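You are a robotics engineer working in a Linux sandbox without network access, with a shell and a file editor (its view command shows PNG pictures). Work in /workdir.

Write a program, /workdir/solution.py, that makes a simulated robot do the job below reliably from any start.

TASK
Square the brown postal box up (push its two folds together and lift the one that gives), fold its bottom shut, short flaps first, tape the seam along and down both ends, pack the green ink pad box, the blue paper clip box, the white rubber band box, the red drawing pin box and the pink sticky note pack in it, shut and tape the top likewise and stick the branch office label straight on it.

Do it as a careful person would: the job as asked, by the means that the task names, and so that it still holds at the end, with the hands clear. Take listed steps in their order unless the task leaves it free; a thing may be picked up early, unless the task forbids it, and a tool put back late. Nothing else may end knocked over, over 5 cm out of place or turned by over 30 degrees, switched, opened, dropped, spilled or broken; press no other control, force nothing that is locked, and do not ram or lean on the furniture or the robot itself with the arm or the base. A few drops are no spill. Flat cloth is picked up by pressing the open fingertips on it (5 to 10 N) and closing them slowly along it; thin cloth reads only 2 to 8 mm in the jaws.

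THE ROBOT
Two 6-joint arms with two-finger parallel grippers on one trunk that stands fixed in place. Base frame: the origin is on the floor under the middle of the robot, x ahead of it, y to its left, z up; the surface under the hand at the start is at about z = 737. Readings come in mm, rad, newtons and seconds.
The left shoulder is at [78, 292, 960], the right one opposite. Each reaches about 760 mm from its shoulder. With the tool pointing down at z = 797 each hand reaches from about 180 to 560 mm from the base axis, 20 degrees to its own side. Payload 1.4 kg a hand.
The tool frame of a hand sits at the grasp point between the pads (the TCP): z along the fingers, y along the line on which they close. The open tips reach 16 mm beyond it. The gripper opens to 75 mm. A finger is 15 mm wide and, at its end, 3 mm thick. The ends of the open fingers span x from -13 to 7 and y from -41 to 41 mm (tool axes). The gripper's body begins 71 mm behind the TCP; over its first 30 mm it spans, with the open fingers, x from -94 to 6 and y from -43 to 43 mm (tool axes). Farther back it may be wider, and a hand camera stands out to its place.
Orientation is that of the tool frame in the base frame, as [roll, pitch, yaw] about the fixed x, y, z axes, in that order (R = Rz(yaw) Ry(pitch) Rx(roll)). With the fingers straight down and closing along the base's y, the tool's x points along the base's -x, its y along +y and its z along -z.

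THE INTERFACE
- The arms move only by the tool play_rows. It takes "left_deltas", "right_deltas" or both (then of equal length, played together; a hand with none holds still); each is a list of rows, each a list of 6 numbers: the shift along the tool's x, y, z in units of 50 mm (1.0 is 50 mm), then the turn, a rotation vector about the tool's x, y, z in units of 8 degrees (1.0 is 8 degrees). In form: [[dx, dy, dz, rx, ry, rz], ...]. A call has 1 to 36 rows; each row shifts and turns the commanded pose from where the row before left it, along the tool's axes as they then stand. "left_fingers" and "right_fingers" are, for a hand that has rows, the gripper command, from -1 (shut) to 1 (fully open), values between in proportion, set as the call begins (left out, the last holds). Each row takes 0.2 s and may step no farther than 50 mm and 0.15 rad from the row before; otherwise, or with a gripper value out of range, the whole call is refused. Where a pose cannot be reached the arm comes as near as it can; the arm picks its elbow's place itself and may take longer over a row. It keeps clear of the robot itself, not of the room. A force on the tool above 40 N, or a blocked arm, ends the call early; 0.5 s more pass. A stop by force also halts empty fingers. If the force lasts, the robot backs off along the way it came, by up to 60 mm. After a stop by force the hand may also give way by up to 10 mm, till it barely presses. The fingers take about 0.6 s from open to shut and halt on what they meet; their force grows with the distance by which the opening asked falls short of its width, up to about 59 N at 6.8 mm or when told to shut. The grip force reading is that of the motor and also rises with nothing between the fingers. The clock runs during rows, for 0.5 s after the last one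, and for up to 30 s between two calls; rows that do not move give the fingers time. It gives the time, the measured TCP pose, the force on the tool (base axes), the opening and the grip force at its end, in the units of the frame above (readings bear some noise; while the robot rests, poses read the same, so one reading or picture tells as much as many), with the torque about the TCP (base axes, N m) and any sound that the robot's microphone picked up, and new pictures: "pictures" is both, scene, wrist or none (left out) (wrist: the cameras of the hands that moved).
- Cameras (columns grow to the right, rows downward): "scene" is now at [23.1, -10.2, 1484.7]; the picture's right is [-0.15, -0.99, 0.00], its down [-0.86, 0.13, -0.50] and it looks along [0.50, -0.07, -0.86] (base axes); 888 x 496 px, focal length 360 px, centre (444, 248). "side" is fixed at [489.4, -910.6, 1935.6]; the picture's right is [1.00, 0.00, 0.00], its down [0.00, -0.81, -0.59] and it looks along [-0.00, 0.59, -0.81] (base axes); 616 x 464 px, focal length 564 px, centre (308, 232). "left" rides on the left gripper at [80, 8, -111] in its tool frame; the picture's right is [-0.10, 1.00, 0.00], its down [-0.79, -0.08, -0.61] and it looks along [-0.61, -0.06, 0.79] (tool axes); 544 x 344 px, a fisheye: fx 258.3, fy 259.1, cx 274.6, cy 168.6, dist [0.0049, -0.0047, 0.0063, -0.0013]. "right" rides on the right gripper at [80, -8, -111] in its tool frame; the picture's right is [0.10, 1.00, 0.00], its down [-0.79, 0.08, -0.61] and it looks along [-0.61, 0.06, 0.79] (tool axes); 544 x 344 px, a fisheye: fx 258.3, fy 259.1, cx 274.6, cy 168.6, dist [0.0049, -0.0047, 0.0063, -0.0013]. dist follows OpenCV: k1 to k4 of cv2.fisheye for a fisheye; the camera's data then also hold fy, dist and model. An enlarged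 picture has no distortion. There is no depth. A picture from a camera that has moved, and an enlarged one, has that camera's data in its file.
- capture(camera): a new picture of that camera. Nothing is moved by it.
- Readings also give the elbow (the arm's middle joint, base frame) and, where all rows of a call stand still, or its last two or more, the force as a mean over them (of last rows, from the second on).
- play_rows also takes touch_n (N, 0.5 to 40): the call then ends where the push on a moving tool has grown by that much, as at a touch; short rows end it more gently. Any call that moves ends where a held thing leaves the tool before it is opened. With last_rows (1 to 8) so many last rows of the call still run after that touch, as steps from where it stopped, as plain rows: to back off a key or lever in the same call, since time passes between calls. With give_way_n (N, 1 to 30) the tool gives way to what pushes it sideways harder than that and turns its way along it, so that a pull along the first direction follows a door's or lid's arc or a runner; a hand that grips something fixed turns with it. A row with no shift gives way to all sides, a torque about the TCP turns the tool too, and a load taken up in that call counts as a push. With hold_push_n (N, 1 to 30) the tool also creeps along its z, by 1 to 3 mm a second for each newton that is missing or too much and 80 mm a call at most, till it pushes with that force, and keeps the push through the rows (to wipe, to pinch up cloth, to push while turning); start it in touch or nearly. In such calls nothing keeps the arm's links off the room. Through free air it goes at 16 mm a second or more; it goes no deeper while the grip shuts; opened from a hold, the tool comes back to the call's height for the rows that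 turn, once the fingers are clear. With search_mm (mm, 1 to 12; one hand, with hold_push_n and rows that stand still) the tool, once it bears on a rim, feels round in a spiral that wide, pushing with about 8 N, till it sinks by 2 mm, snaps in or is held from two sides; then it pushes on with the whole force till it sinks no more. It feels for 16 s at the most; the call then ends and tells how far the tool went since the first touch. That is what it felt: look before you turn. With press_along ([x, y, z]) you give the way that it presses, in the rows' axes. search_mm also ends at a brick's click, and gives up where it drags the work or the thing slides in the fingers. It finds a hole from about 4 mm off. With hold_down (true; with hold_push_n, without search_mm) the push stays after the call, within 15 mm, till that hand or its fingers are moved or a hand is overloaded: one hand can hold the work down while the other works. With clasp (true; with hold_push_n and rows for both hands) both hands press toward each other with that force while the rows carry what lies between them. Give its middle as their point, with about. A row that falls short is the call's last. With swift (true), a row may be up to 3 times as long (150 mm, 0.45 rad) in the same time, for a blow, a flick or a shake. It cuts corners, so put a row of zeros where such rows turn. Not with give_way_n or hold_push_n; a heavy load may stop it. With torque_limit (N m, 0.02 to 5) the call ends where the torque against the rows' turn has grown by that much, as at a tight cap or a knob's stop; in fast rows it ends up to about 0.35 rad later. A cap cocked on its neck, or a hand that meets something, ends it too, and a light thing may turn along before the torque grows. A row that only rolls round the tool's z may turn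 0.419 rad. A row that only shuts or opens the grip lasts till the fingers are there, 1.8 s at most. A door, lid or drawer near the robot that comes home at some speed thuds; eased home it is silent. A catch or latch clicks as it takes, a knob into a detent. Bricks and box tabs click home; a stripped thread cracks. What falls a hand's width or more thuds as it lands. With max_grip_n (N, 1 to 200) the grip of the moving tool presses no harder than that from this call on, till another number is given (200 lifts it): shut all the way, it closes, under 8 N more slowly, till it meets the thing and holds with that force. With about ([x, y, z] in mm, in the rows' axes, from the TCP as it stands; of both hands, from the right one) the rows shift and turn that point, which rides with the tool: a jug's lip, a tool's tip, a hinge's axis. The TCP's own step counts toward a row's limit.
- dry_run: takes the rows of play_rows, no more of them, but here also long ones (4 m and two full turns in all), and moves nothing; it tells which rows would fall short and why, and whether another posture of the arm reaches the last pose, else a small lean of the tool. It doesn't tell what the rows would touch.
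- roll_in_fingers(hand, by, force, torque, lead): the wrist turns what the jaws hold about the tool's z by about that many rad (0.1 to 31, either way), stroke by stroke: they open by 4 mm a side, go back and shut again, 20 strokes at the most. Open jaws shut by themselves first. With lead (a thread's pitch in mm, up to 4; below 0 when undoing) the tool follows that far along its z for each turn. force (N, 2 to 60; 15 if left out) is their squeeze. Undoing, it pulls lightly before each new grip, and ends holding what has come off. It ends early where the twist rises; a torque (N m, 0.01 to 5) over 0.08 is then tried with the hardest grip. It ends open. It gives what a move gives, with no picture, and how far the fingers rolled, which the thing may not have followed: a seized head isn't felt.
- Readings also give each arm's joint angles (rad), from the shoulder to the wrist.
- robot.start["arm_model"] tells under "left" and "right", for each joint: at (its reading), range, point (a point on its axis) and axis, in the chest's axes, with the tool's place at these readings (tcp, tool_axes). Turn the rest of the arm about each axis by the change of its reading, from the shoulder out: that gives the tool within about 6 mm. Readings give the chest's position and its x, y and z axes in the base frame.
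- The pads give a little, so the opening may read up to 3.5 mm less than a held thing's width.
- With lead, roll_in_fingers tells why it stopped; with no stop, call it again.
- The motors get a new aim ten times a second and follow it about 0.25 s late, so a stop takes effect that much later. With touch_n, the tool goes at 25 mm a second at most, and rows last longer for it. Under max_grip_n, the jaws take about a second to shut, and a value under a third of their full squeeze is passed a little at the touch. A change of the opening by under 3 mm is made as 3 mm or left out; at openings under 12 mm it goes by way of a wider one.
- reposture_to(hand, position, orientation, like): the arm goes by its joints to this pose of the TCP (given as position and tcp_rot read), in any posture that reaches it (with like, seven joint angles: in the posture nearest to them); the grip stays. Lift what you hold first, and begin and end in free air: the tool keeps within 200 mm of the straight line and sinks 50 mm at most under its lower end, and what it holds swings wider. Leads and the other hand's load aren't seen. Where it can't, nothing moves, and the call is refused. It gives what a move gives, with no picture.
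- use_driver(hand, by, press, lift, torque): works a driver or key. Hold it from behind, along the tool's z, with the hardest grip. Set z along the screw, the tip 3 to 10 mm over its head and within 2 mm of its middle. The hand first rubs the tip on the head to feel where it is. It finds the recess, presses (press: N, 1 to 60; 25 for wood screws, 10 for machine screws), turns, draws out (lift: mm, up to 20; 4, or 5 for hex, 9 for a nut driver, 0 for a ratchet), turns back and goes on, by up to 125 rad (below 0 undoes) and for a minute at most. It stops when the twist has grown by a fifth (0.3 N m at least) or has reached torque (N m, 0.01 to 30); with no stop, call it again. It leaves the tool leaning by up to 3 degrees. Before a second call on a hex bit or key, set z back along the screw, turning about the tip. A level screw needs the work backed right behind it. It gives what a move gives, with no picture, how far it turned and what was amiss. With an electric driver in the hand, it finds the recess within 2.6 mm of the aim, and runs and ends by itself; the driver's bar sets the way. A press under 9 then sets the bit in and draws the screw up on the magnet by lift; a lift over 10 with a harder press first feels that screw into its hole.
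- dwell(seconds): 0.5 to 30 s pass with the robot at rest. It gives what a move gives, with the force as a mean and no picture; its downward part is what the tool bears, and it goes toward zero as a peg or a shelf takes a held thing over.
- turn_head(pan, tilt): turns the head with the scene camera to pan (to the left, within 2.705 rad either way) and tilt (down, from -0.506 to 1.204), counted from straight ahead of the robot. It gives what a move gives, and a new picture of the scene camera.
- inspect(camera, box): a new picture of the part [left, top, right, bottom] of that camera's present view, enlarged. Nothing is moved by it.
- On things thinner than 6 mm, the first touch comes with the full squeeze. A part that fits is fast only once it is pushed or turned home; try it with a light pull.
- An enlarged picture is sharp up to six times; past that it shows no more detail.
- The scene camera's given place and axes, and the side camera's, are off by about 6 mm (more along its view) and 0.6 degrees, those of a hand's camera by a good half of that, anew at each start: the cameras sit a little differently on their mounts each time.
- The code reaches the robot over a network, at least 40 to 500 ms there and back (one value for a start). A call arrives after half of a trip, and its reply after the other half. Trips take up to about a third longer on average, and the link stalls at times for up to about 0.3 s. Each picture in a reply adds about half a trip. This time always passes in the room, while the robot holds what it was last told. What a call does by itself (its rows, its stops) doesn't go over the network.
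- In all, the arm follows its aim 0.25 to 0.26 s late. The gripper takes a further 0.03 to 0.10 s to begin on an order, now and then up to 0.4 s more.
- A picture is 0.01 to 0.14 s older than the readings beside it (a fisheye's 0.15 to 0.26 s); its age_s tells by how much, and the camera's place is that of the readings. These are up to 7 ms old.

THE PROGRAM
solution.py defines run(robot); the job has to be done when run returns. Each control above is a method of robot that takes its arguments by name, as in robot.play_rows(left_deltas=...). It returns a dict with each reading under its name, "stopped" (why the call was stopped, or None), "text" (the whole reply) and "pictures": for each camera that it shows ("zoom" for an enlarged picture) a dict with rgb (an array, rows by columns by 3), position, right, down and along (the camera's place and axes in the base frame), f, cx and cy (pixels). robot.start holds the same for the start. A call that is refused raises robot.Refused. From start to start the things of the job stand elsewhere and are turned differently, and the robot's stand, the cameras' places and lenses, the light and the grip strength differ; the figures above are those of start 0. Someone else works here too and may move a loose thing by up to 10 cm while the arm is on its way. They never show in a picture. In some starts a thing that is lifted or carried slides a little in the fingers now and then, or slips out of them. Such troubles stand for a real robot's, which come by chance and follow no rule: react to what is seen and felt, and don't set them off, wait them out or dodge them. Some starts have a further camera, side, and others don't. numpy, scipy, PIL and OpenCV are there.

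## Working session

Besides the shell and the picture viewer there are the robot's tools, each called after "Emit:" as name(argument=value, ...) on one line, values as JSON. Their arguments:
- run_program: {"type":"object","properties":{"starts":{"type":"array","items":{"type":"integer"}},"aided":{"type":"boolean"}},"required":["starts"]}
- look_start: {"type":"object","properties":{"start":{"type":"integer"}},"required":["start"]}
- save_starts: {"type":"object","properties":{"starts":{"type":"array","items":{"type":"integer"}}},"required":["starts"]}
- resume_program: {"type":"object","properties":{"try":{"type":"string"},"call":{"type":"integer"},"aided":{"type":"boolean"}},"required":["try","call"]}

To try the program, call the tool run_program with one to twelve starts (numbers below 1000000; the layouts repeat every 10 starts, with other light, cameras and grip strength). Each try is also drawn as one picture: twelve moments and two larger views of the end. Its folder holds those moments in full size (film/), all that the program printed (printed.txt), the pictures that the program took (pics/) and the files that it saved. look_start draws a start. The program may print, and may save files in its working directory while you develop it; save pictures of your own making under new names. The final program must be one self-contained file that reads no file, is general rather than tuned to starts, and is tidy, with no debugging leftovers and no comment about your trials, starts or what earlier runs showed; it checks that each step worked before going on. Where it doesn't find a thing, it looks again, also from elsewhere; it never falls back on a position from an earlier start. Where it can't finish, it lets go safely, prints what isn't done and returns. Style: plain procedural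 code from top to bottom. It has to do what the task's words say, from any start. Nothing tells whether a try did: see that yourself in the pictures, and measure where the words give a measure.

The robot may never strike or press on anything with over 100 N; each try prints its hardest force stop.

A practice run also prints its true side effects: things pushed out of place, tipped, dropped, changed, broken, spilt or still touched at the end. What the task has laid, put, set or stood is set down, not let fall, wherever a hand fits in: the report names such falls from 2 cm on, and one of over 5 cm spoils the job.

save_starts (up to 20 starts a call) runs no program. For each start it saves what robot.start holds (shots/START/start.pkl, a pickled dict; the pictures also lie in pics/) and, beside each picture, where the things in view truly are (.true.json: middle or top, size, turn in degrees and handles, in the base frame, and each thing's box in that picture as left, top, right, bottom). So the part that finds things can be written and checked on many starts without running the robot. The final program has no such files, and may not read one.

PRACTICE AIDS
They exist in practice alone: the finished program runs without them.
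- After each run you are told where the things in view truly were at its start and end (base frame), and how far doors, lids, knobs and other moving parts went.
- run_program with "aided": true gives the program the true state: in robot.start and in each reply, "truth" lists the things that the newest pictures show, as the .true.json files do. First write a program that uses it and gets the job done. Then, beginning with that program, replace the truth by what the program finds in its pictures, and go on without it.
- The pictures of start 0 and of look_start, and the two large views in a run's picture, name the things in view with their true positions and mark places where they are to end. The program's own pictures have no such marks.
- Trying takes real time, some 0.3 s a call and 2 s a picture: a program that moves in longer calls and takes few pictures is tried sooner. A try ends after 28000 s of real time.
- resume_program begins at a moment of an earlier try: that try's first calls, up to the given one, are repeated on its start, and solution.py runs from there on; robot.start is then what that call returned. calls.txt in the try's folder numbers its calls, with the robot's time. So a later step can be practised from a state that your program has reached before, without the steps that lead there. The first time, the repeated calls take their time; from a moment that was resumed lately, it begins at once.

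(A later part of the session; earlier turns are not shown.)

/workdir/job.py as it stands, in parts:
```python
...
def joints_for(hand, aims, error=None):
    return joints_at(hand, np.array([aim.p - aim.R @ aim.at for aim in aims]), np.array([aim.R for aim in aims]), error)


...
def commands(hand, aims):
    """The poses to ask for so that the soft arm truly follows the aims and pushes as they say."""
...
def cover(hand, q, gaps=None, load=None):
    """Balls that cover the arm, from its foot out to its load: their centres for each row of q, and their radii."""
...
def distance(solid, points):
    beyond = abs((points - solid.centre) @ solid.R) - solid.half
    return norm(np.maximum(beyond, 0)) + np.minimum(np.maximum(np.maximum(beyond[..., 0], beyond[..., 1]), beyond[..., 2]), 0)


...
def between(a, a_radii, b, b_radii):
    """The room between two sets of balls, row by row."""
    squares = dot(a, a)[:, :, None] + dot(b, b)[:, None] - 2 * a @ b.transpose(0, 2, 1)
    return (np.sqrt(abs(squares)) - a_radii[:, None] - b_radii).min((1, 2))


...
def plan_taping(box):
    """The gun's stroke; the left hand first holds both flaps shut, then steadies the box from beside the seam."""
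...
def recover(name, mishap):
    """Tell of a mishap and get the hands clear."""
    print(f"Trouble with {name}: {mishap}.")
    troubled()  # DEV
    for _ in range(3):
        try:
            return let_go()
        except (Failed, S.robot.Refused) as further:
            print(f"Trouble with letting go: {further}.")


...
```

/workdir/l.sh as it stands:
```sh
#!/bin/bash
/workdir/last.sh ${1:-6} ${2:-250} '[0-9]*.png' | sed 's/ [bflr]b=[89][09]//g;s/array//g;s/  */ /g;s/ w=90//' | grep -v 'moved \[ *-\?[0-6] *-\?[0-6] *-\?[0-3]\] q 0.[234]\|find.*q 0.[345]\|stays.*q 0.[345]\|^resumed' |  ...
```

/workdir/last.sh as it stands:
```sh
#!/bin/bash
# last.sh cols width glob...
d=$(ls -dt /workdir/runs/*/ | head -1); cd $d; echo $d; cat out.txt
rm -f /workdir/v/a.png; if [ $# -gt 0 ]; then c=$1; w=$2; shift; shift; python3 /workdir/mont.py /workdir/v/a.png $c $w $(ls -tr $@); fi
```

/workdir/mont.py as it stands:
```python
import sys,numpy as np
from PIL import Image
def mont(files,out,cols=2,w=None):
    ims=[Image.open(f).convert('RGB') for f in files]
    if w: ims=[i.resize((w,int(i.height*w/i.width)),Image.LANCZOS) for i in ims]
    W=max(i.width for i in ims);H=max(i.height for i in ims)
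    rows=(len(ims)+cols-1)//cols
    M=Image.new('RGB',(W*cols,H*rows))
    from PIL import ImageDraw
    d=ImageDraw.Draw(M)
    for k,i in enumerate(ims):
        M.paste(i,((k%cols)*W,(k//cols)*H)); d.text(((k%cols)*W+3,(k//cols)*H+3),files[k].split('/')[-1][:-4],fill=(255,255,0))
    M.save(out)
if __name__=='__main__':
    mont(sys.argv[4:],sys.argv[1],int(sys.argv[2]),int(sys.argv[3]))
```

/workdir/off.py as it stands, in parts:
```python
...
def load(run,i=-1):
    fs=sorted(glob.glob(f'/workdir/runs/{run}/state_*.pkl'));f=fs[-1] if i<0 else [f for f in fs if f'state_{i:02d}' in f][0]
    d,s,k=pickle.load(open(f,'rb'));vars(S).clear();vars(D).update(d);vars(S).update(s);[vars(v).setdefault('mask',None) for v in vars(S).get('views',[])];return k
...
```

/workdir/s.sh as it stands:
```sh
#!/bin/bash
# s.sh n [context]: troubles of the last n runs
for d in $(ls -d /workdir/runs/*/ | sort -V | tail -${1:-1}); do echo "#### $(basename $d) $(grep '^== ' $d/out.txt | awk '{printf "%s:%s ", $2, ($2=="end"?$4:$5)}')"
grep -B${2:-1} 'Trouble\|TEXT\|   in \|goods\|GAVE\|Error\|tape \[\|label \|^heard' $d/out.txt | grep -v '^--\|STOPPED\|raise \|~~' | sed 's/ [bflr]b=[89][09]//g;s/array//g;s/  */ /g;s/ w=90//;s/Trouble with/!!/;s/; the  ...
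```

```bash
cd /workdir && ./s.sh 10 0
```

```text
#### 109_start110 0:0 1:14 2:61 3:71 4:85 5:99 6:119 7:131 8:153 10:265 11:275 12:295 13:324 14:344 15:364 16:381 17:405 18:419 19:439 20:451 21:471 
!! squaring the box up: stopped in row 7 (right hand): the force on the tool passed its limit at 40 N (the readings are from after the stop)
57 in square_up fold_past_square move play
 tape [0 0 1] 1.0 1.3 tape [0 1 0] 1.0 1.4== 9 overturn call 208 t 576.0
!! turning the box over: the box still stands bottom up.
240 in overturn
!! packing thing 2 of 5: the white rubber band box has been moved.
302 in pack_next put_in reach_for
 goods gr[ 26 -54 48] bl[-29 -7 18] wh[ 34 -62 22] re[30 7 19] pi[-35 -70 23]
!! taping the top: the tape does not hold the seam from end to end.
506 in tape_seam
 tape [0 0 1] 1.0 1.3 tape [0 1 0] 1.0 1.1== 22 put_gun_home call 547 t 1501.8
!! putting the tape gun back: the tape gun has been moved.
550 in put_gun_home take_gun reach_for
ENOUGH Error
heard 187:r 188:rr 189:rrr 194:rrr 195:r 196:snap 526:rsnapr 527:r 528:rrr 533:rrr 534:rsnapr 535:snap
#### 109_start111 0:0 1:14 2:69 3:79 4:93 5:125 6:147 7:159 8:170 10:257 11:267 12:287 13:305 14:323 15:343 16:363 17:377 18:391 19:411 20:423 21:443 23:497 24:522 end:533 
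!! creasing the left bottom flap: the short flap did not fold.
107 in crease_short_flap
 tape [0 0 1] 1.0 1.5 tape [0 1 0] 1.0 1.4== 9 overturn call 224 t 707.0
 goods gr[ 25 -52 48] bl[-30 -6 19] wh[ 31 -65 22] re[32 9 20] pi[-36 -69 23]
 tape [0 0 1] 1.0 1.5 tape [0 1 0] 1.0 1.1== 22 put_gun_home call 481 t 1473.8
== 23 lay_label call 497 t 1514.7
 label seat [ 0.8 -0. 2.3 -0.2] q 0.24 white 0.82
516 label [ 2. -4.2 0.1] yaw-0.0 w=89 bt=90 ft=90 lt=90 rt=90 | 
== 24 press_label call 522 t 1592.2
heard 203:rr 204:r 205:rrr 210:rrr 211:rr 212:snap 460:rsnapr 461:r 462:rrr 467:rrr 468:rrsnapr 469:snap
#### 109_start112 0:0 1:14 2:45 3:56 4:70 5:84 6:104 7:116 8:148 10:272 11:282 12:301 13:321 14:339 15:357 16:376 17:400 18:414 19:434 20:446 21:476 
!! squaring the box up: stopped in row 8 (right hand): the force on the tool passed its limit at 40 N (the readings are from after the stop)
41 in square_up fold_past_square move play
 leg [ -5. -3. -18.] r leg [ -6. -26. -6.] !! taping the bottom: the tape gun's roller has left its way.
183 in tape_seam lay_strip roll_along
 tape [0 0 1] 1.0 1.5 tape [0 0 1] 1.0 1.4 tape [0 1 0] 1.0 1.5== 9 overturn call 241 t 671.4
 goods gr[ 24 -54 48] bl[-29 -5 18] wh[ 32 -63 22] re[32 9 19] pi[-35 -75 23]
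490 TEXT ["left hand out of reach, approached as far as the arm can: row 11 (row 11: the arm would meet the robot's body; short by 13.0 mm and 0.035 rad)"]
!! taping the top: an arm did not follow its aim.
491 in tape_seam lay_strip move play
514 TEXT ["left hand out of reach, approached as far as the arm can: row 11 (row 11: the arm would meet the robot's body; short by 21.0 mm and 0.07 rad)"]
!! taping the top: an arm did not follow its aim.
515 in tape_seam lay_strip move play
538 TEXT ["left hand out of reach, approached as far as the arm can: row 11 (row 11: the arm would meet the robot's body; short by 14.0 mm and 0.035 rad)"]
!! taping the top: an arm did not follow its aim.
539 in tape_seam lay_strip move play
ENOUGH Error
heard 182:r 186:snap 220:r 221:r 222:rrr 227:rrr 228:r 229:snap
#### 109_start113 0:0 1:14 2:60 3:70 4:84 5:98 6:118 7:130 8:151 10:247 11:257 12:276 13:295 14:315 15:333 16:353 17:377 18:391 19:411 20:423 21:443 23:495 24:517 end:528 
 tape [0 0 1] 1.0 1.4 tape [0 0 1] 1.0 1.5 tape [0 1 0] 1.0 1.6== 9 overturn call 215 t 559.5
 goods gr[ 22 -53 48] bl[-35 2 18] wh[ 31 -60 22] re[30 16 20] pi[-33 -68 23]
 tape [0 0 1] 1.0 1.3 tape [0 1 0] 1.0 1.0== 22 put_gun_home call 479 t 1188.7
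== 23 lay_label call 495 t 1226.4
 label seat [-6.8 2.4 -3.3 -1.9] q 0.15 white 0.98
511 label [0.2 3.2 2.9] yaw+0.3 w=89 bt=90 ft=90 lt=90 rt=90 | 
== 24 press_label call 517 t 1282.7
heard 194:r 195:r 196:rrr 201:rrr 202:r 203:snap 459:rsnapr 460:r 461:rrr 466:rrr 467:rrsnapr 468:snap
#### 109_start114 0:0 1:14 2:43 3:53 4:98 5:112 6:133 7:145 8:185 10:281 11:281 12:300 13:320 14:338 15:358 16:378 17:402 18:416 19:437 20:449 21:524 23:581 24:606 end:617 
!! creasing the right bottom flap: the arms have no room or reach for the next move.
64 in crease_short_flap bring_box next_stage feasible
!! creasing the right bottom flap: the arms have no room or reach for the next move.
67 in crease_short_flap bring_box next_stage feasible
!! creasing the right bottom flap: the arms have no room or reach for the next move.
70 in crease_short_flap bring_box next_stage feasible
 tape [0 0 1] 1.0 1.3 tape [0 1 0] 1.0 1.3== 9 overturn call 240 t 690.2
 goods gr[ 24 -55 48] bl[-33 -2 19] wh[ 31 -66 23] re[31 5 18] pi[-34 -70 24]
!! turning the box for taping its top: the box did not get to where it can be worked on.
510 in turn_for_taping bring_box
 tape [0 0 1] 1.0 1.3 tape [0 1 0] 1.0 1.1== 22 put_gun_home call 565 t 1546.7
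== 23 lay_label call 581 t 1582.6
 label seat [-2.5 -1.5 2.7 -0.7] q 0.21 white 1.00
600 label [ 3.7 -4. 2.7] yaw+0.7 bt=90 ft=90 lt=90 rt=90 | 
== 24 press_label call 606 t 1649.3
heard 220:r 221:r 222:rrr 227:rrr 228:r 229:snap 544:rsnapr 545:r 546:rrr 551:rrr 552:rsnapr 553:snap
#### 109_start115 0:0 1:14 2:43 3:53 4:67 5:81 6:101 7:113 8:165 10:288 11:298 12:315 13:335 14:354 15:370 16:389 17:413 18:427 19:447 20:459 21:610 23:703 24:726 end:737 
 leg [ -1. 1. -16.] r leg [ -3. -22. -2.] leg [ -8. -81. 7.] r!! taping the bottom: the tape gun's roller has left its way.
198 in tape_seam lay_strip roll_along
 tape [0 0 1] 1.0 1.3 tape [0 0 1] 1.0 1.5 tape [0 1 0] 1.0 1.6== 9 overturn call 245 t 678.6
 goods gr[ 25 -55 48] bl[-29 -5 18] wh[ 32 -66 22] re[34 11 19] pi[-36 -68 23]
!! turning the box for taping its top: the box did not get to where it can be worked on.
520 in turn_for_taping bring_box
!! turning the box for taping its top: the box did not get to where it can be worked on.
585 in turn_for_taping bring_box
!! taping the top: the tape does not hold the seam from end to end.
646 in tape_seam
 tape [0 0 1] 1.0 1.3 tape [0 1 0] 1.0 1.1== 22 put_gun_home call 688 t 1815.5
== 23 lay_label call 703 t 1847.0
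 label seat [-0.2 -9.9 9.1 1.5] q 0.21 white 0.98
720 label [ 5.7 -5.4 2. ] yaw-0.0 bt=90 ft=90 lt=90 rt=90 | 
== 24 press_label call 726 t 1905.7
heard 196:r 198:r 202:snap 224:r 225:r 226:rrr 231:rrr 232:rr 233:snap 667:rsnapr 668:r 669:rrr 674:rrr 675:rrsnapr 676:rsnap
#### 109_start116 0:0 1:14 2:43 3:53 4:67 5:100 6:130 7:142 8:153 10:237 11:262 12:278 13:298 14:326 15:343 16:376 
!! creasing the left bottom flap: the short flap did not fold.
82 in crease_short_flap
 tape [0 0 1] 1.0 1.3 tape [0 1 0] 1.0 1.4== 9 overturn call 205 t 577.8
!! setting it for packing: the box did not come along.
248 in set_for_packing bring_box carry
!! packing thing 3 of 5: the green ink pad box has been moved.
302 in pack_next put_in reach_for
!! packing thing 5 of 5: stopped in row 5 (left hand): the held thing left the tool
354 in pack_next put_in move play
 goods gr[-31 0 18] bl[ 24 -59 48] wh[33 4 20] re[ 31 -71 21] pi[-35 -71 23]
!! creasing the right top flap: the box did not come along.
397 in crease_top crease_short_flap bring_box carry
ENOUGH Error
heard 184:r 185:r 186:rrr 191:rrr 192:rr 193:snap
#### 109_start117 0:0 1:14 2:42 3:53 4:67 5:81 6:101 7:113 8:133 10:216 11:226 12:245 13:264 14:282 15:300 16:318 17:342 18:356 19:376 20:388 21:408 23:459 24:493 end:504 
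 tape [0 0 1] 1.0 1.2 tape [0 1 0] 1.0 1.4== 9 overturn call 185 t 503.1
 goods gr[ 24 -56 48] bl[-31 -5 18] wh[ 32 -67 22] re[30 8 20] pi[-36 -73 23]
 tape [0 0 1] 1.0 1.4 tape [0 1 0] 1.0 1.1== 22 put_gun_home call 443 t 1147.9
== 23 lay_label call 459 t 1186.5
 label seat [ 2.2 5.9 10. 2.7] q 0.30 white 0.97
487 label [-0.2 2. 1.7] yaw-0.2 w=87 bt=90 ft=88 lt=89 rt=89 | 
== 24 press_label call 493 t 1268.5
heard 165:r 166:r 167:rrr 169:r 172:rr 173:rr 174:snap 423:rsnapr 424:rr 425:rrr 430:rrr 431:rrsnapr 432:snap
#### 109_start118 0:0 1:14 2:129 3:139 4:153 5:167 6:187 7:199 8:210 
!! squaring the box up: stopped in row 8 (left hand): the force on the tool passed its limit at 40 N (the readings are from after the stop)
78 in square_up folds_give move play
!! taping the bottom: the tape gun has been moved.
214 in tape_seam take_gun reach_for
 leg [10. 45. 10.] !! taping the bottom: the tape gun's roller has left its way.
249 in tape_seam lay_strip roll_along
!! taping the bottom: stopped in row 6 (right hand): the force on the tool passed its limit at 40 N (the readings are from after the stop)
265 in tape_seam take_gun move play
 tape [0 0 1] 1.0 1.4 tape [0 0 1] 1.0 1.3 tape [0 1 0] 1.0 1.5== 9 overturn call 306 t 722.6
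!! turning the box over: the box still stands bottom up.
329 in overturn
ENOUGH Error
heard 285:r 286:r 287:rrr 292:rr 293:rr 294:snap
#### 109_start119 0:0 1:14 2:41 3:51 4:66 5:80 6:100 7:112 8:123 10:209 11:219 12:239 13:258 14:276 15:296 16:316 17:340 18:354 19:374 20:386 21:416 23:469 24:492 end:504 
 tape [0 0 1] 1.0 1.3 tape [0 1 0] 1.0 1.3== 9 overturn call 178 t 559.6
 goods gr[ 27 -55 48] bl[-34 0 18] wh[ 32 -54 22] re[30 19 19] pi[-33 -74 23]
 tape [0 0 1] 1.0 1.2 tape [0 0 1] 1.0 1.1 tape [0 1 0] 1.0 1.1== 22 put_gun_home call 454 t 1352.4
== 23 lay_label call 469 t 1389.9
 label seat [-9.2 7.3 9.4 2. ] q 0.23 white 1.00
486 label [0.6 3.8 4.5] yaw+0.4 bt=90 ft=90 lt=90 rt=90 | 
== 24 press_label call 492 t 1459.8
heard 157:r 158:r 159:rrr 161:r 164:rr 165:rr 166:snap 433:rsnapr 434:r 435:rrr 440:rrr 441:rrsnapr 442:snap
```

```bash
cd /workdir && cat l.sh; x(){ awk "/^== $2 /,/^== $3 /" runs/109_start$1/out.txt | sed 's/ [bflr]b=[89][09]//g;s/array//g;s/  */ /g;s/ w=90//;s/Trouble with/!!/;s/; the commanded pose.*//' | cut -c1-200; }; x 112 21 22 | head -16; echo; x 112 8 9 | head -22;  echo; x 115 8 9 | head -22; echo; x 118 8 9 | head -40
```

```text
#!/bin/bash
/workdir/last.sh ${1:-6} ${2:-250} '[0-9]*.png' | sed 's/ [bflr]b=[89][09]//g;s/array//g;s/  */ /g;s/ w=90//' | grep -v 'moved \[ *-\?[0-6] *-\?[0-6] *-\?[0-3]\] q 0.[234]\|find.*q 0.[345]\|stays.*q 0.[345]\|^resumed' | cut -c1-150
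== 21 tape_seam call 476 t 1272.8
 find tape [ 399.3 -209.8 744.3 76.6] m 0.62 q 0.25
 stays [-0.9 -0.8 -3. -0.5] q 0.26
 find branc [ 575.2 -297.8 744.5 38.9] m 0.81 q 0.55
 gun gap 21.8
490 TEXT ["left hand out of reach, approached as far as the arm can: row 11 (row 11: the arm would meet the robot's body; short by 13.0 mm and 0.035 rad)"]
!! taping the top: an arm did not follow its aim.
491 in tape_seam lay_strip move play
492 trouble [-1.6 -6.9 -0.9] yaw-0.1 w=89 bt=87 ft=79 lt=89 | roller 2 -130 9 lean 8 tilt 89 gap 21.8
 box [449 94 75 91 53 43 87 102] moved [ 0 -1 0] q 0.32 501 true [-0.7 -7.1 -0.9] yaw-0.0 w=89 bt=52 ft=43 lt=87 rt=87
 find tape [ 398.7 -215.9 743.6 77.6] m 0.62 q 0.25
 stays [-0.8 -1.6 -3. -1.1] q 0.26
 find branc [ 575.3 -297.8 744.6 39. ] m 0.81 q 0.52
 gun gap 21.8
514 TEXT ["left hand out of reach, approached as far as the arm can: row 11 (row 11: the arm would meet the robot's body; short by 21.0 mm and 0.07 rad)"]
!! taping the top: an arm did not follow its aim.

== 8 tape_seam call 148 t 410.5
 find tape [ 512.2 -133.2 742.3 14. ] m 0.70 q 0.30
 stays [ 0.4 -1.5 1.5 -0.7] q 0.36
 find branc [ 574.8 -297.9 744.1 38.7] m 0.75 q 0.50
 gun gap 21.8
 box [443 71 75 88 51 37 87 91] moved [0 0 0] q 0.34 166 true [-0.8 -6.4 -1.1] yaw-0.6 w=89 bb=37 fb=51 lb=87 rb=86
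 find tape [ 401. -203.5 743.4 75.4] m 0.64 q 0.25
 stays [-1.5 -1.9 -3. -1.1] q 0.27
 find branc [ 575.2 -297.8 744.4 38.8] m 0.80 q 0.54
 gun gap 21.8
 line up [-0.7 -4.8 1. -0.1] [-5.4 -1.8 -0.3 0.4] q 0.17
181 held [-4.8 -7.1 -1. ] yaw-0.5 w=89 bb=81 | l[-3 11 -3]F[ 1 -1 -24] roller -2 -133 11 lean 8 tilt 88 gap 21.8
 leg [ -5. -3. -18.] r leg [ -6. -26. -6.] !! taping the bottom: the tape gun's roller has left its way.
183 in tape_seam lay_strip roll_along
184 trouble [-6. -7.2 -1. ] yaw-0.7 w=89 bb=82 | l[-3 10 -4]F[ 2 -1 -24] r[ 23 -13 -6]F[-4 0 -2] roller -6 -120 5 lean 14 tilt 89 gap 21.8
 box [385 85 64 88 54 45 87 91] moved [-58 14 -10] q 0.32 194 true [ 0.7 -6.3 -1.1] yaw-0.2 w=88 bb=47 fb=52 lb=88 rb=87
 box [385 84 64 88 54 45 87 91] moved [ 0 -1 0] q 0.32 196 true [ 1.4 -5.5 -1.2] yaw-0.1 w=88 bb=47 fb=52 lb=88 rb=87
 span 0.4 span -1.4 span -2.5 span -2.6201 carried [-12.6 -79.7 -1. ] yaw+14.1 w=88 bb=47 fb=52 lb=88 rb=87 | l[-13 -4 -1]F[ 0 -7 -2] r[ 6 -5 -2]F[1 7 2] 
 box [447 43 78 88 54 45 87 91] moved [ 2 -5 8] q 0.30 204 true [-1.2 -5.9 -1.2] yaw-0.3 w=88 bb=47 fb=52 lb=88 rb=87
 find tape [ 400.4 -206.2 743.9 76.2] m 0.62 q 0.25
 stays [-1.2 -2.1 -2.9 -1.2] q 0.26
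 find branc [ 575.4 -297.9 744.8 38.9] m 0.81 q 0.56

== 8 tape_seam call 165 t 451.4
 find tape [ 402.5 -233.4 728.4 3.2] m 0.70 q 0.30
 stays [ 1.3 -1.3 -0.1 -0.4] q 0.36
 find branc [ 465.5 -402.4 729.7 32.5] m 0.68 q 0.46
 gun gap 21.8
 box [409 129 83 88 51 39 87 87] moved [0 0 0] q 0.30 181 true [ 2.3 -5.4 1.7] yaw+0.1 w=89 bb=39 fb=51 lb=87 rb=86
 find tape [ 330.6 -299.8 729.6 54.1] m 0.68 q 0.28
 stays [-1.4 -2.5 -3. -0.5] q 0.29
 find branc [ 466.1 -402.6 730.8 32.6] m 0.74 q 0.54
 gun gap 21.8
 line up [ 1.9 -0.9 1. -0.5] [-3.2 -1.1 -0.6 -1.4] q 0.21
195 held [ 0.7 -6.8 1.7] yaw-0.2 w=89 bb=81 | l[-8 10 -2]F[ 3 -1 -24] roller 15 -128 19 lean 8 tilt 92 gap 21.8
 leg [ -1. 1. -16.] r leg [ -3. -22. -2.] leg [ -8. -81. 7.] r!! taping the bottom: the tape gun's roller has left its way.
198 in tape_seam lay_strip roll_along
199 trouble [-5.6 -7.2 1.5] yaw-0.3 w=89 | l[-8 6 -4]F[ 2 0 -22] r[ 80 -17 7]F[-5 2 -6] roller -6 -42 13 lean 12 tilt 91 gap 21.8
 box [410 127 83 88 44 47 87 87] moved [ 1 -2 0] q 0.21 208 true [ 1.3 -6. 1.7] yaw-0.3 w=89
 find tape [ 331. -297. 729.8 55.2] m 0.68 q 0.30
 stays [-1.3 -2.1 -3. -0.5] q 0.29
 find branc [ 466.3 -402.5 730.8 32.7] m 0.74 q 0.54
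 gun gap 21.8
 line up [ 0.4 -3.8 0.9 -0.5] [-3. -2.9 -2.5 -2.7] q 0.20
223 held [-2.8 -5.9 1.5] yaw-0.3 w=89 | l[-21 3 -4]F[ 8 -1 -30] roller 18 -141 17 lean 9 tilt 93 gap 21.8

== 8 tape_seam call 210 t 471.4
 find tape [ 377.2 -384.5 735.5 -23.5] m 0.64 q 0.30
 find tape [ 377.4 -384.7 736. -23.2] m 0.65 q 0.30
!! taping the bottom: the tape gun has been moved.
214 in tape_seam take_gun reach_for
215 trouble [ 1.1 -0.2 -0. ] yaw+0.4 fb=50 lb=86 rb=87 | 
 find tape [ 377.1 -384.5 735.6 -23.5] m 0.63 q 0.31
 stays [-0.4 0.2 1.4 -0.5] q 0.41
 find branc [ 318.9 -496.7 737.1 -8.9] m 0.77 q 0.51
 gun gap 21.8
 box [439 -88 51 91 51 38 88 85] moved [0 1 0] q 0.34 234 true [ 0.5 -0.3 -0.1] yaw+0.2 bb=39 fb=50 lb=86 rb=87
 find tape [ 474.9 -337.3 735.6 77. ] m 0.73 q 0.30
 stays [-0. -1.5 -2.2 0. ] q 0.30
 find branc [ 317.7 -496. 736.3 -8.7] m 0.78 q 0.46
 gun gap 21.8
 line up [ 0.1 -1.7 0.7 0.1] [-8.8 -0.4 0.6 -3.6] q 0.13
248 held [-0.3 -1. 0.1] yaw+0.2 bb=86 | l[ 4 10 -5]F[ -1 -1 -21] roller 20 -127 16 lean 6 tilt 95 gap 21.8
 leg [10. 45. 10.] !! taping the bottom: the tape gun's roller has left its way.
249 in tape_seam lay_strip roll_along
250 trouble [-3.4 -1.1 -0.1] yaw+0.2 | l[ 1 8 -6]F[ 2 -2 -21] r[-28 36 10]F[-3 1 -9] roller 33 -59 13 lean -4 tilt 96 gap 21.8
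 box [437 -93 49 91 43 44 88 85] moved [-2 -5 -2] q 0.29 259 true [ 0.9 -0.6 0. ] yaw+0.3 bb=51 fb=42 lb=87 rb=86
 find tape [ 477.6 -332.6 735.5 77.6] m 0.74 q 0.29
 stays [ 0.1 -1.2 -2.1 0.2] q 0.30
 find branc [ 317.5 -496. 736.2 -8.7] m 0.78 q 0.48
264 STOPPED stopped in row 6 (right hand): the force on the tool passed its limit at 40 N (the readings are from after the stop)
!! taping the bottom: stopped in row 6 (right hand): the force on the tool passed its limit at 40 N (the readings are from after the stop)
265 in tape_seam take_gun move play
266 trouble [ 0.9 -0.4 -0.3] yaw+0.3 fb=42 rb=86 | 
 box [437 -94 49 91 43 51 88 85] moved [0 0 0] q 0.33 270 true [ 1.1 -0.2 -0.1] yaw+0.3 bb=51 fb=42 lb=87 rb=86
 find tape [ 477.4 -332.2 734.6 77.7] m 0.74 q 0.31
 stays [ 0.2 -1.7 -2.9 0. ] q 0.30
 find branc [ 317.4 -496.1 736.3 -8.6] m 0.78 q 0.41
 gun gap 21.8
 line up [0.4 0.1 0.6 0.5] [-0.4 0.3 -4.9 0.8] q 0.14
284 held [1.1 0.1 0.1] yaw+0.3 w=89 | l[-6 2 -6]F[ 0 0 -22] roller -6 -135 13 lean 7 tilt 90 gap 21.8
 leg [-1. -3. -5.] r leg [ 0. 0. -0.] r leg [1. 2. 1.] rrr288 half [1.3 0. 0.1] yaw+0.5 w=89 | l[-6 2 -6]F[ 0 0 -21] r[-1 2 1]F[ 0 1 -8] roller -5 14 11 lean 4 tilt 91 gap 21.8
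 leg [ 2. -2. 2.] rr leg [2. 0. 1.] rr leg [4. 0. 2.] snap295 taped [4.8 0.2 0. ] yaw+0.7 w=89 bt=3 | l[-8 0 4]F[ 1 -1 -21] roller -8 184 -32 lean 24 tilt 91 gap 21.8
 box [438 -93 49 90 89 90 90 90] moved [2 1 0] q 0.29 305 true [ 0.5 0.5 -0.1] yaw+0.1 w=89
 tape [0 0 1] 1.0 1.4 tape [0 0 1] 1.0 1.3 tape [0 1 0] 1.0 1.5== 9 overturn call 306 t 722.6
 box [438 -93 49 90 90 90 90 90] moved [0 0 0] q 0.28 308 true [0.6 0.5 0. ] yaw-0.0 w=89
```

```bash
cd /workdir && cat off.py; for d in runs/105_*/ runs/109_*/; do grep -h -o "roller [-0-9]* -1[2-5][0-9] [-0-9]* lean [-0-9]* tilt [0-9]*\|leg \[[^]]*\]" $d/out.txt | tr -d '\n' | sed 's/leg //g;s/\.//g;s/  */ /g;s/\[ /[/g;s/roller/\nR/g'; done | cut -c1-130; cat > t.py <<'EOF'
from off import *
load('109_start112',21)
P=plan_taping(S.box);h=P.choice[0]['left'];print(P.ease,h.p,h.R[:,2])
q=joints_for('left',[h])[0];S.arm['left'].q=q[0];c=commands('left',[h]);qc=joints_for('left',c,NO_ERROR)[0];print(q,qc,c[0].p,c[0].R[:,2])
ce,ra=cover('left',qc);print([(distance(s,ce)-ra)[:,4:].min() for s in S.solids['robot']],between(ce[:,:10],ra[:10],ce[:,14:],ra[14:]),between(ce[:,:12],ra[:12],ce[:,14:],ra[14:]))
ce,ra=cover('left',q);print(between(ce[:,:10],ra[:10],ce[:,14:],ra[14:]),between(ce[:,:12],ra[:12],ce[:,14:],ra[14:]))
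EOF
echo; python3 t.py
```

```text
"""offline helpers"""
import sys,glob,os;sys.path.insert(0,'/workdir')
from dev import *
import dev,job
def load(run,i=-1):
    fs=sorted(glob.glob(f'/workdir/runs/{run}/state_*.pkl'));f=fs[-1] if i<0 else [f for f in fs if f'state_{i:02d}' in f][0]
    d,s,k=pickle.load(open(f,'rb'));vars(S).clear();vars(D).update(d);vars(S).update(s);[vars(v).setdefault('mask',None) for v in vars(S).get('views',[])];return k
def sheet(ims,cols,name='a',w=None):
    ims=[cv2.resize(i,(w,int(i.shape[0]*w/i.shape[1])),interpolation=cv2.INTER_AREA) if w else i for i in ims]
    H=max(i.shape[0] for i in ims);W=max(i.shape[1] for i in ims);M=np.zeros((H*-(-len(ims)//cols),W*cols,3),np.uint8)
    for k,i in enumerate(ims): M[k//cols*H:k//cols*H+i.shape[0],k%cols*W:k%cols*W+i.shape[1]]=i if i.ndim==3 else i[...,None]
    Image.fromarray(M).save(f'/workdir/v/{name}.png')
def patch_views():
    V=S.views
    for i,v in enumerate(V):
        if hasattr(v,'covers'): continue
        k=(i if v.camera!='scene' else 10)//2*2;v.covers=[cover(h,V[k+j].q[None]) for j,h in enumerate(HANDS)]
        if v.camera!='scene': v.meant=posture(v.camera,v.q)
def draw(v,shape,values,im=None,col=(0,255,255),crop=0):
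    im=v.rgb.copy() if im is None else im;F=placed(shape(values[None,4:]),values[None])[0]
    P=F.reshape(-1,1,3)+(np.roll(F,1,1)-F).reshape(-1,1,3)*np.linspace(0,1,12)[:,None];u=project(v,P)[~hidden(v,P,F)]
    for p in u.round().astype(int): cv2.circle(im,tuple(map(int,p)),0 if v.bend is not None else 1,col,-1)
    if crop:
        c=(u.max(0)+u.min(0))/2;s=crop/(np.ptp(u,axis=0).max()*1.25+10);im=cv2.warpAffine(im,np.c_[np.eye(2)*s,crop/2-c*s],(crop,crop))
    return im

R -5 -132 5 lean 9 tilt 87[-9 -2 -21][1 -7 2][2 -6 3][2 -7 4][-1 2 -3][-2 -1 -12]
R 4 -138 22 lean 8 tilt 91[-2 -1 -9][5 -3 2][2 -1 2][-0 -2 1][-1 -0 2][-0 0 -4]
R 1 -130 13 lean 6 tilt 89[-1 -1 -14][3 -2 2][3 -0 3][1 -2 2][4 4 1][2 -1 -3]
R 0 -127 21 lean 7 tilt 90[0 6 -9][4 0 -1][2 6 -1][-2 2 -0][3 7 3][1 1 0]
R 9 -136 16 lean 8 tilt 90[-2 -3 -16][2 -1 -2][3 -1 -1][-0 -3 -1][-1 -4 -0][1 -2 -5]
R -1 -136 5 lean 7 tilt 89[-1 -1 -14][3 -2 -2][2 -2 -2][-2 -5 -0][-4 -3 1][-1 -2 -7]
R 5 -133 22 lean 8 tilt 90[-2 -1 -10][2 -2 -1][-0 3 -1][-3 -4 -2][-3 -2 1][-2 -1 -4]
R 1 -134 14 lean 8 tilt 90[-1 -2 -7][2 1 1][1 2 2][2 -4 3][-0 1 0][2 1 0]
R -5 -137 16 lean 7 tilt 90[-3 -2 -4][3 -4 2][-1 2 2][1 -2 2][-2 1 -0][-2 -0 -0]
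R 2 -131 11 lean 7 tilt 89[-1 -4 -5][1 1 2][3 1 3][3 -2 5][-1 2 0][3 3 1]
R -1 -131 13 lean 7 tilt 90[1 -2 -2][2 -0 1][1 2 1][4 -1 4][-1 3 -0][3 3 1]
R 1 -138 18 lean 8 tilt 90[-2 1 -6][-4 5 -4][-2 4 -3][-4 -1 -3][1 -0 2][2 -0 1]
R -7 -136 15 lean 7 tilt 90[-3 -0 -6][-0 -2 -0][-1 0 0][-2 -5 -0][2 -0 4][2 -3 1]
R 3 -133 8 lean 7 tilt 89[-6 -6 -14][1 -6 3][4 -6 4][3 -4 6][1 4 -0][-1 1 -5]
R 20 -137 11 lean 8 tilt 95[-9 -3 -7][-1 -3 4][1 1 3][3 -4 7][-2 4 -3][-3 2 -4]
R -8 -134 6 lean 8 tilt 89[-5 1 -5][-0 1 2][-1 0 3][3 -0 6][-0 8 -1][-1 3 -4]
R 8 -131 8 lean 7 tilt 90[-3 -2 -13][1 -7 1][1 -1 1][-0 -1 1][-2 -2 -0][1 -1 -3]
R 1 -135 18 lean 8 tilt 90[-2 -2 -11][2 -1 -0][-1 -1 0][-3 -4 0][-5 -2 -1][-1 -0 -3]
R -2 -133 11 lean 8 tilt 88[-5 -3 -18][-6 -26 -6]
R -6 -120 5 lean 14 tilt 89
R 0 -127 14 lean 7 tilt 88[-7 -4 -16][-0 -4 3][0 -6 4][-1 -5 5][-3 4 -6][-1 1 -5]
R 2 -130 9 lean 8 tilt 89
R -5 -134 9 lean 8 tilt 88
R -2 -138 26 lean 9 tilt 90
R 11 -135 17 lean 9 tilt 90[-3 -2 -16][1 -3 3][1 -1 4][1 -1 5][-1 4 -2][-1 1 -2]
R 6 -132 24 lean 9 tilt 90[-2 -0 -8][5 -9 5][3 -4 5][1 -5 5][1 4 -0][0 -2 -3]
R 1 -132 17 lean 8 tilt 90[-1 -3 -10][1 -3 3][1 -2 3][-0 -4 4][-1 -0 1][1 -1 -4]
R 4 -130 12 lean 7 tilt 90[-2 -1 -14][2 -4 -1][1 -3 -0][-0 -6 -1][-3 -2 -7][-1 -2 -5]
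R 15 -128 19 lean 8 tilt 92[-1 1 -16][-3 -22 -2][-8 -81 7]
R 18 -141 17 lean 9 tilt 93[-2 -2 -16][2 -3 3][3 -1 4][2 -1 5][-1 -1 2][-1 0 -2]
R 31 -131 16 lean 8 tilt 99[-4 1 -8][2 -1 1][2 -1 2][1 -3 2][-1 4 -4][-0 -0 -1]
R -2 -136 13 lean 9 tilt 91[-2 0 -6][-1 4 -4][-3 4 -3][-2 1 -2][-3 -0 -2][-0 -0 -2]
R 1 -136 19 lean 8 tilt 90[-2 -1 -7][2 -1 2][1 -0 3][1 -3 3][2 4 0][2 0 -1]
R -2 -139 18 lean 8 tilt 90[-1 -8 -4][-0 4 -2][-1 6 -2][-4 3 1][-4 -4 4][2 1 3]
R 2 -134 26 lean 8 tilt 90[6 0 3][3 -1 -1][-0 3 -1][-1 -2 2][1 0 2][1 -0 1]
R 20 -127 16 lean 6 tilt 95[10 45 10]
R -6 -135 13 lean 7 tilt 90[-1 -3 -5][0 0 -0][1 2 1][2 -2 2][2 0 1][4 0 2]
R 3 -130 12 lean 7 tilt 91[1 -3 -7][-1 5 -2][-0 6 -1][-2 2 -1][-1 -1 0][2 1 1]
R 5 -132 22 lean 8 tilt 91[-3 -2 -6][-3 3 -3][-2 1 -2][2 -3 -0][2 0 3][2 -1 1]

7.1373911541476645 [374.  115.5 844.3] [ 0.7 -0.2 -0.7]
[[ 34.4   0.1 145.4  -9.2  99.3  10.3]] [[ 34.7   4.1 149.4   6.2  94.5   9. ]] [264.9 166.  790.5] [ 0.3 -0.1 -0.9]
[np.float64(-19.548412400366033), np.float64(184.3888560469187)] [34.8] [34.8]
[109.8] [43.9]
```

```bash
cd /workdir && cat ends.py; sed -n '/^def close_up/,/^$/p' src/40_camera.py; for n in 110 111 113 114 115; do ls runs/109_start$n | grep 'taped\|labelled' | tr '\n' ' '; echo; done; python3 mont.py v/a.png 4 400 $(for n in 111 113 114 115 117 119; do ls runs/109_start$n/*labelled.png | tail -1; done) runs/109_start118/266_trouble.png runs/109_start110/507_trouble.png runs/109_start115/647_trouble.png runs/109_start110/241_trouble.png runs/109_start111/108_trouble.png runs/109_start116/083_trouble.png
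```

```text
"""python3 ends.py run fitnumbers : rectified views of both ends of the box"""
from off import *
ims=[]
for n in sys.argv[2:]:
    views,a,S.box,S.table,D.T,D.n=pickle.load(open(glob.glob(f'runs/{sys.argv[1]}*/fit_{int(n):03d}.pkl')[0],'rb'));S.solids={}
    with contextlib.redirect_stdout(None): job.fit_box(views,*a)
    mid=S.box.place+vec(0,0,middle(S.box),0)
    for end in (Y,-Y):
        g=spot_on(mid,114*end+np.arange(60,-60,-1.)[:,None,None]*Z+np.arange(-90,90.)[:,None]*X)
        f=[unit(v.p-g[60,90])@turn(Z,mid[3])@end*sample(np.float32(~arm_mask(v)),project(v,g)).mean() for v in views];v=views[int(np.argmax(f))]
        im=np.uint8(sample(np.float32(v.rgb),project(v,g))*1.6*(max(f)>0.05)).copy();cv2.putText(im,f'{n} {"LR"[int(end[1]<0)]} {max(f):.1f}',(2,116),0,.4,(0,255,0));ims.append(im)
sheet(ims,6)
def close_up(camera, point, radius):
    """A new, enlarged picture of what lies round a point."""
    whole = S.view[camera]
    size = vec(*whole.rgb.shape[1::-1])
    half = size / 2 * min(1, 2 * whole.focal[0] * radius / norm(point - whole.p) / size[1])
    middle = np.clip(project(whole, point), half, size - half)
    reply = S.robot.inspect(camera=camera, box=[int(value) for value in np.r_[middle - half, middle + half]])
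    return view_of(reply["pictures"]["zoom"], camera)

197_taped.png 497_taped.png 536_taped.png 
213_taped.png 470_taped.png 525_labelled.png 535_labelled.png 
204_taped.png 469_taped.png 520_labelled.png 530_labelled.png 
230_taped.png 554_taped.png 609_labelled.png 619_labelled.png 
234_taped.png 636_taped.png 677_taped.png 729_labelled.png 739_labelled.png 
```

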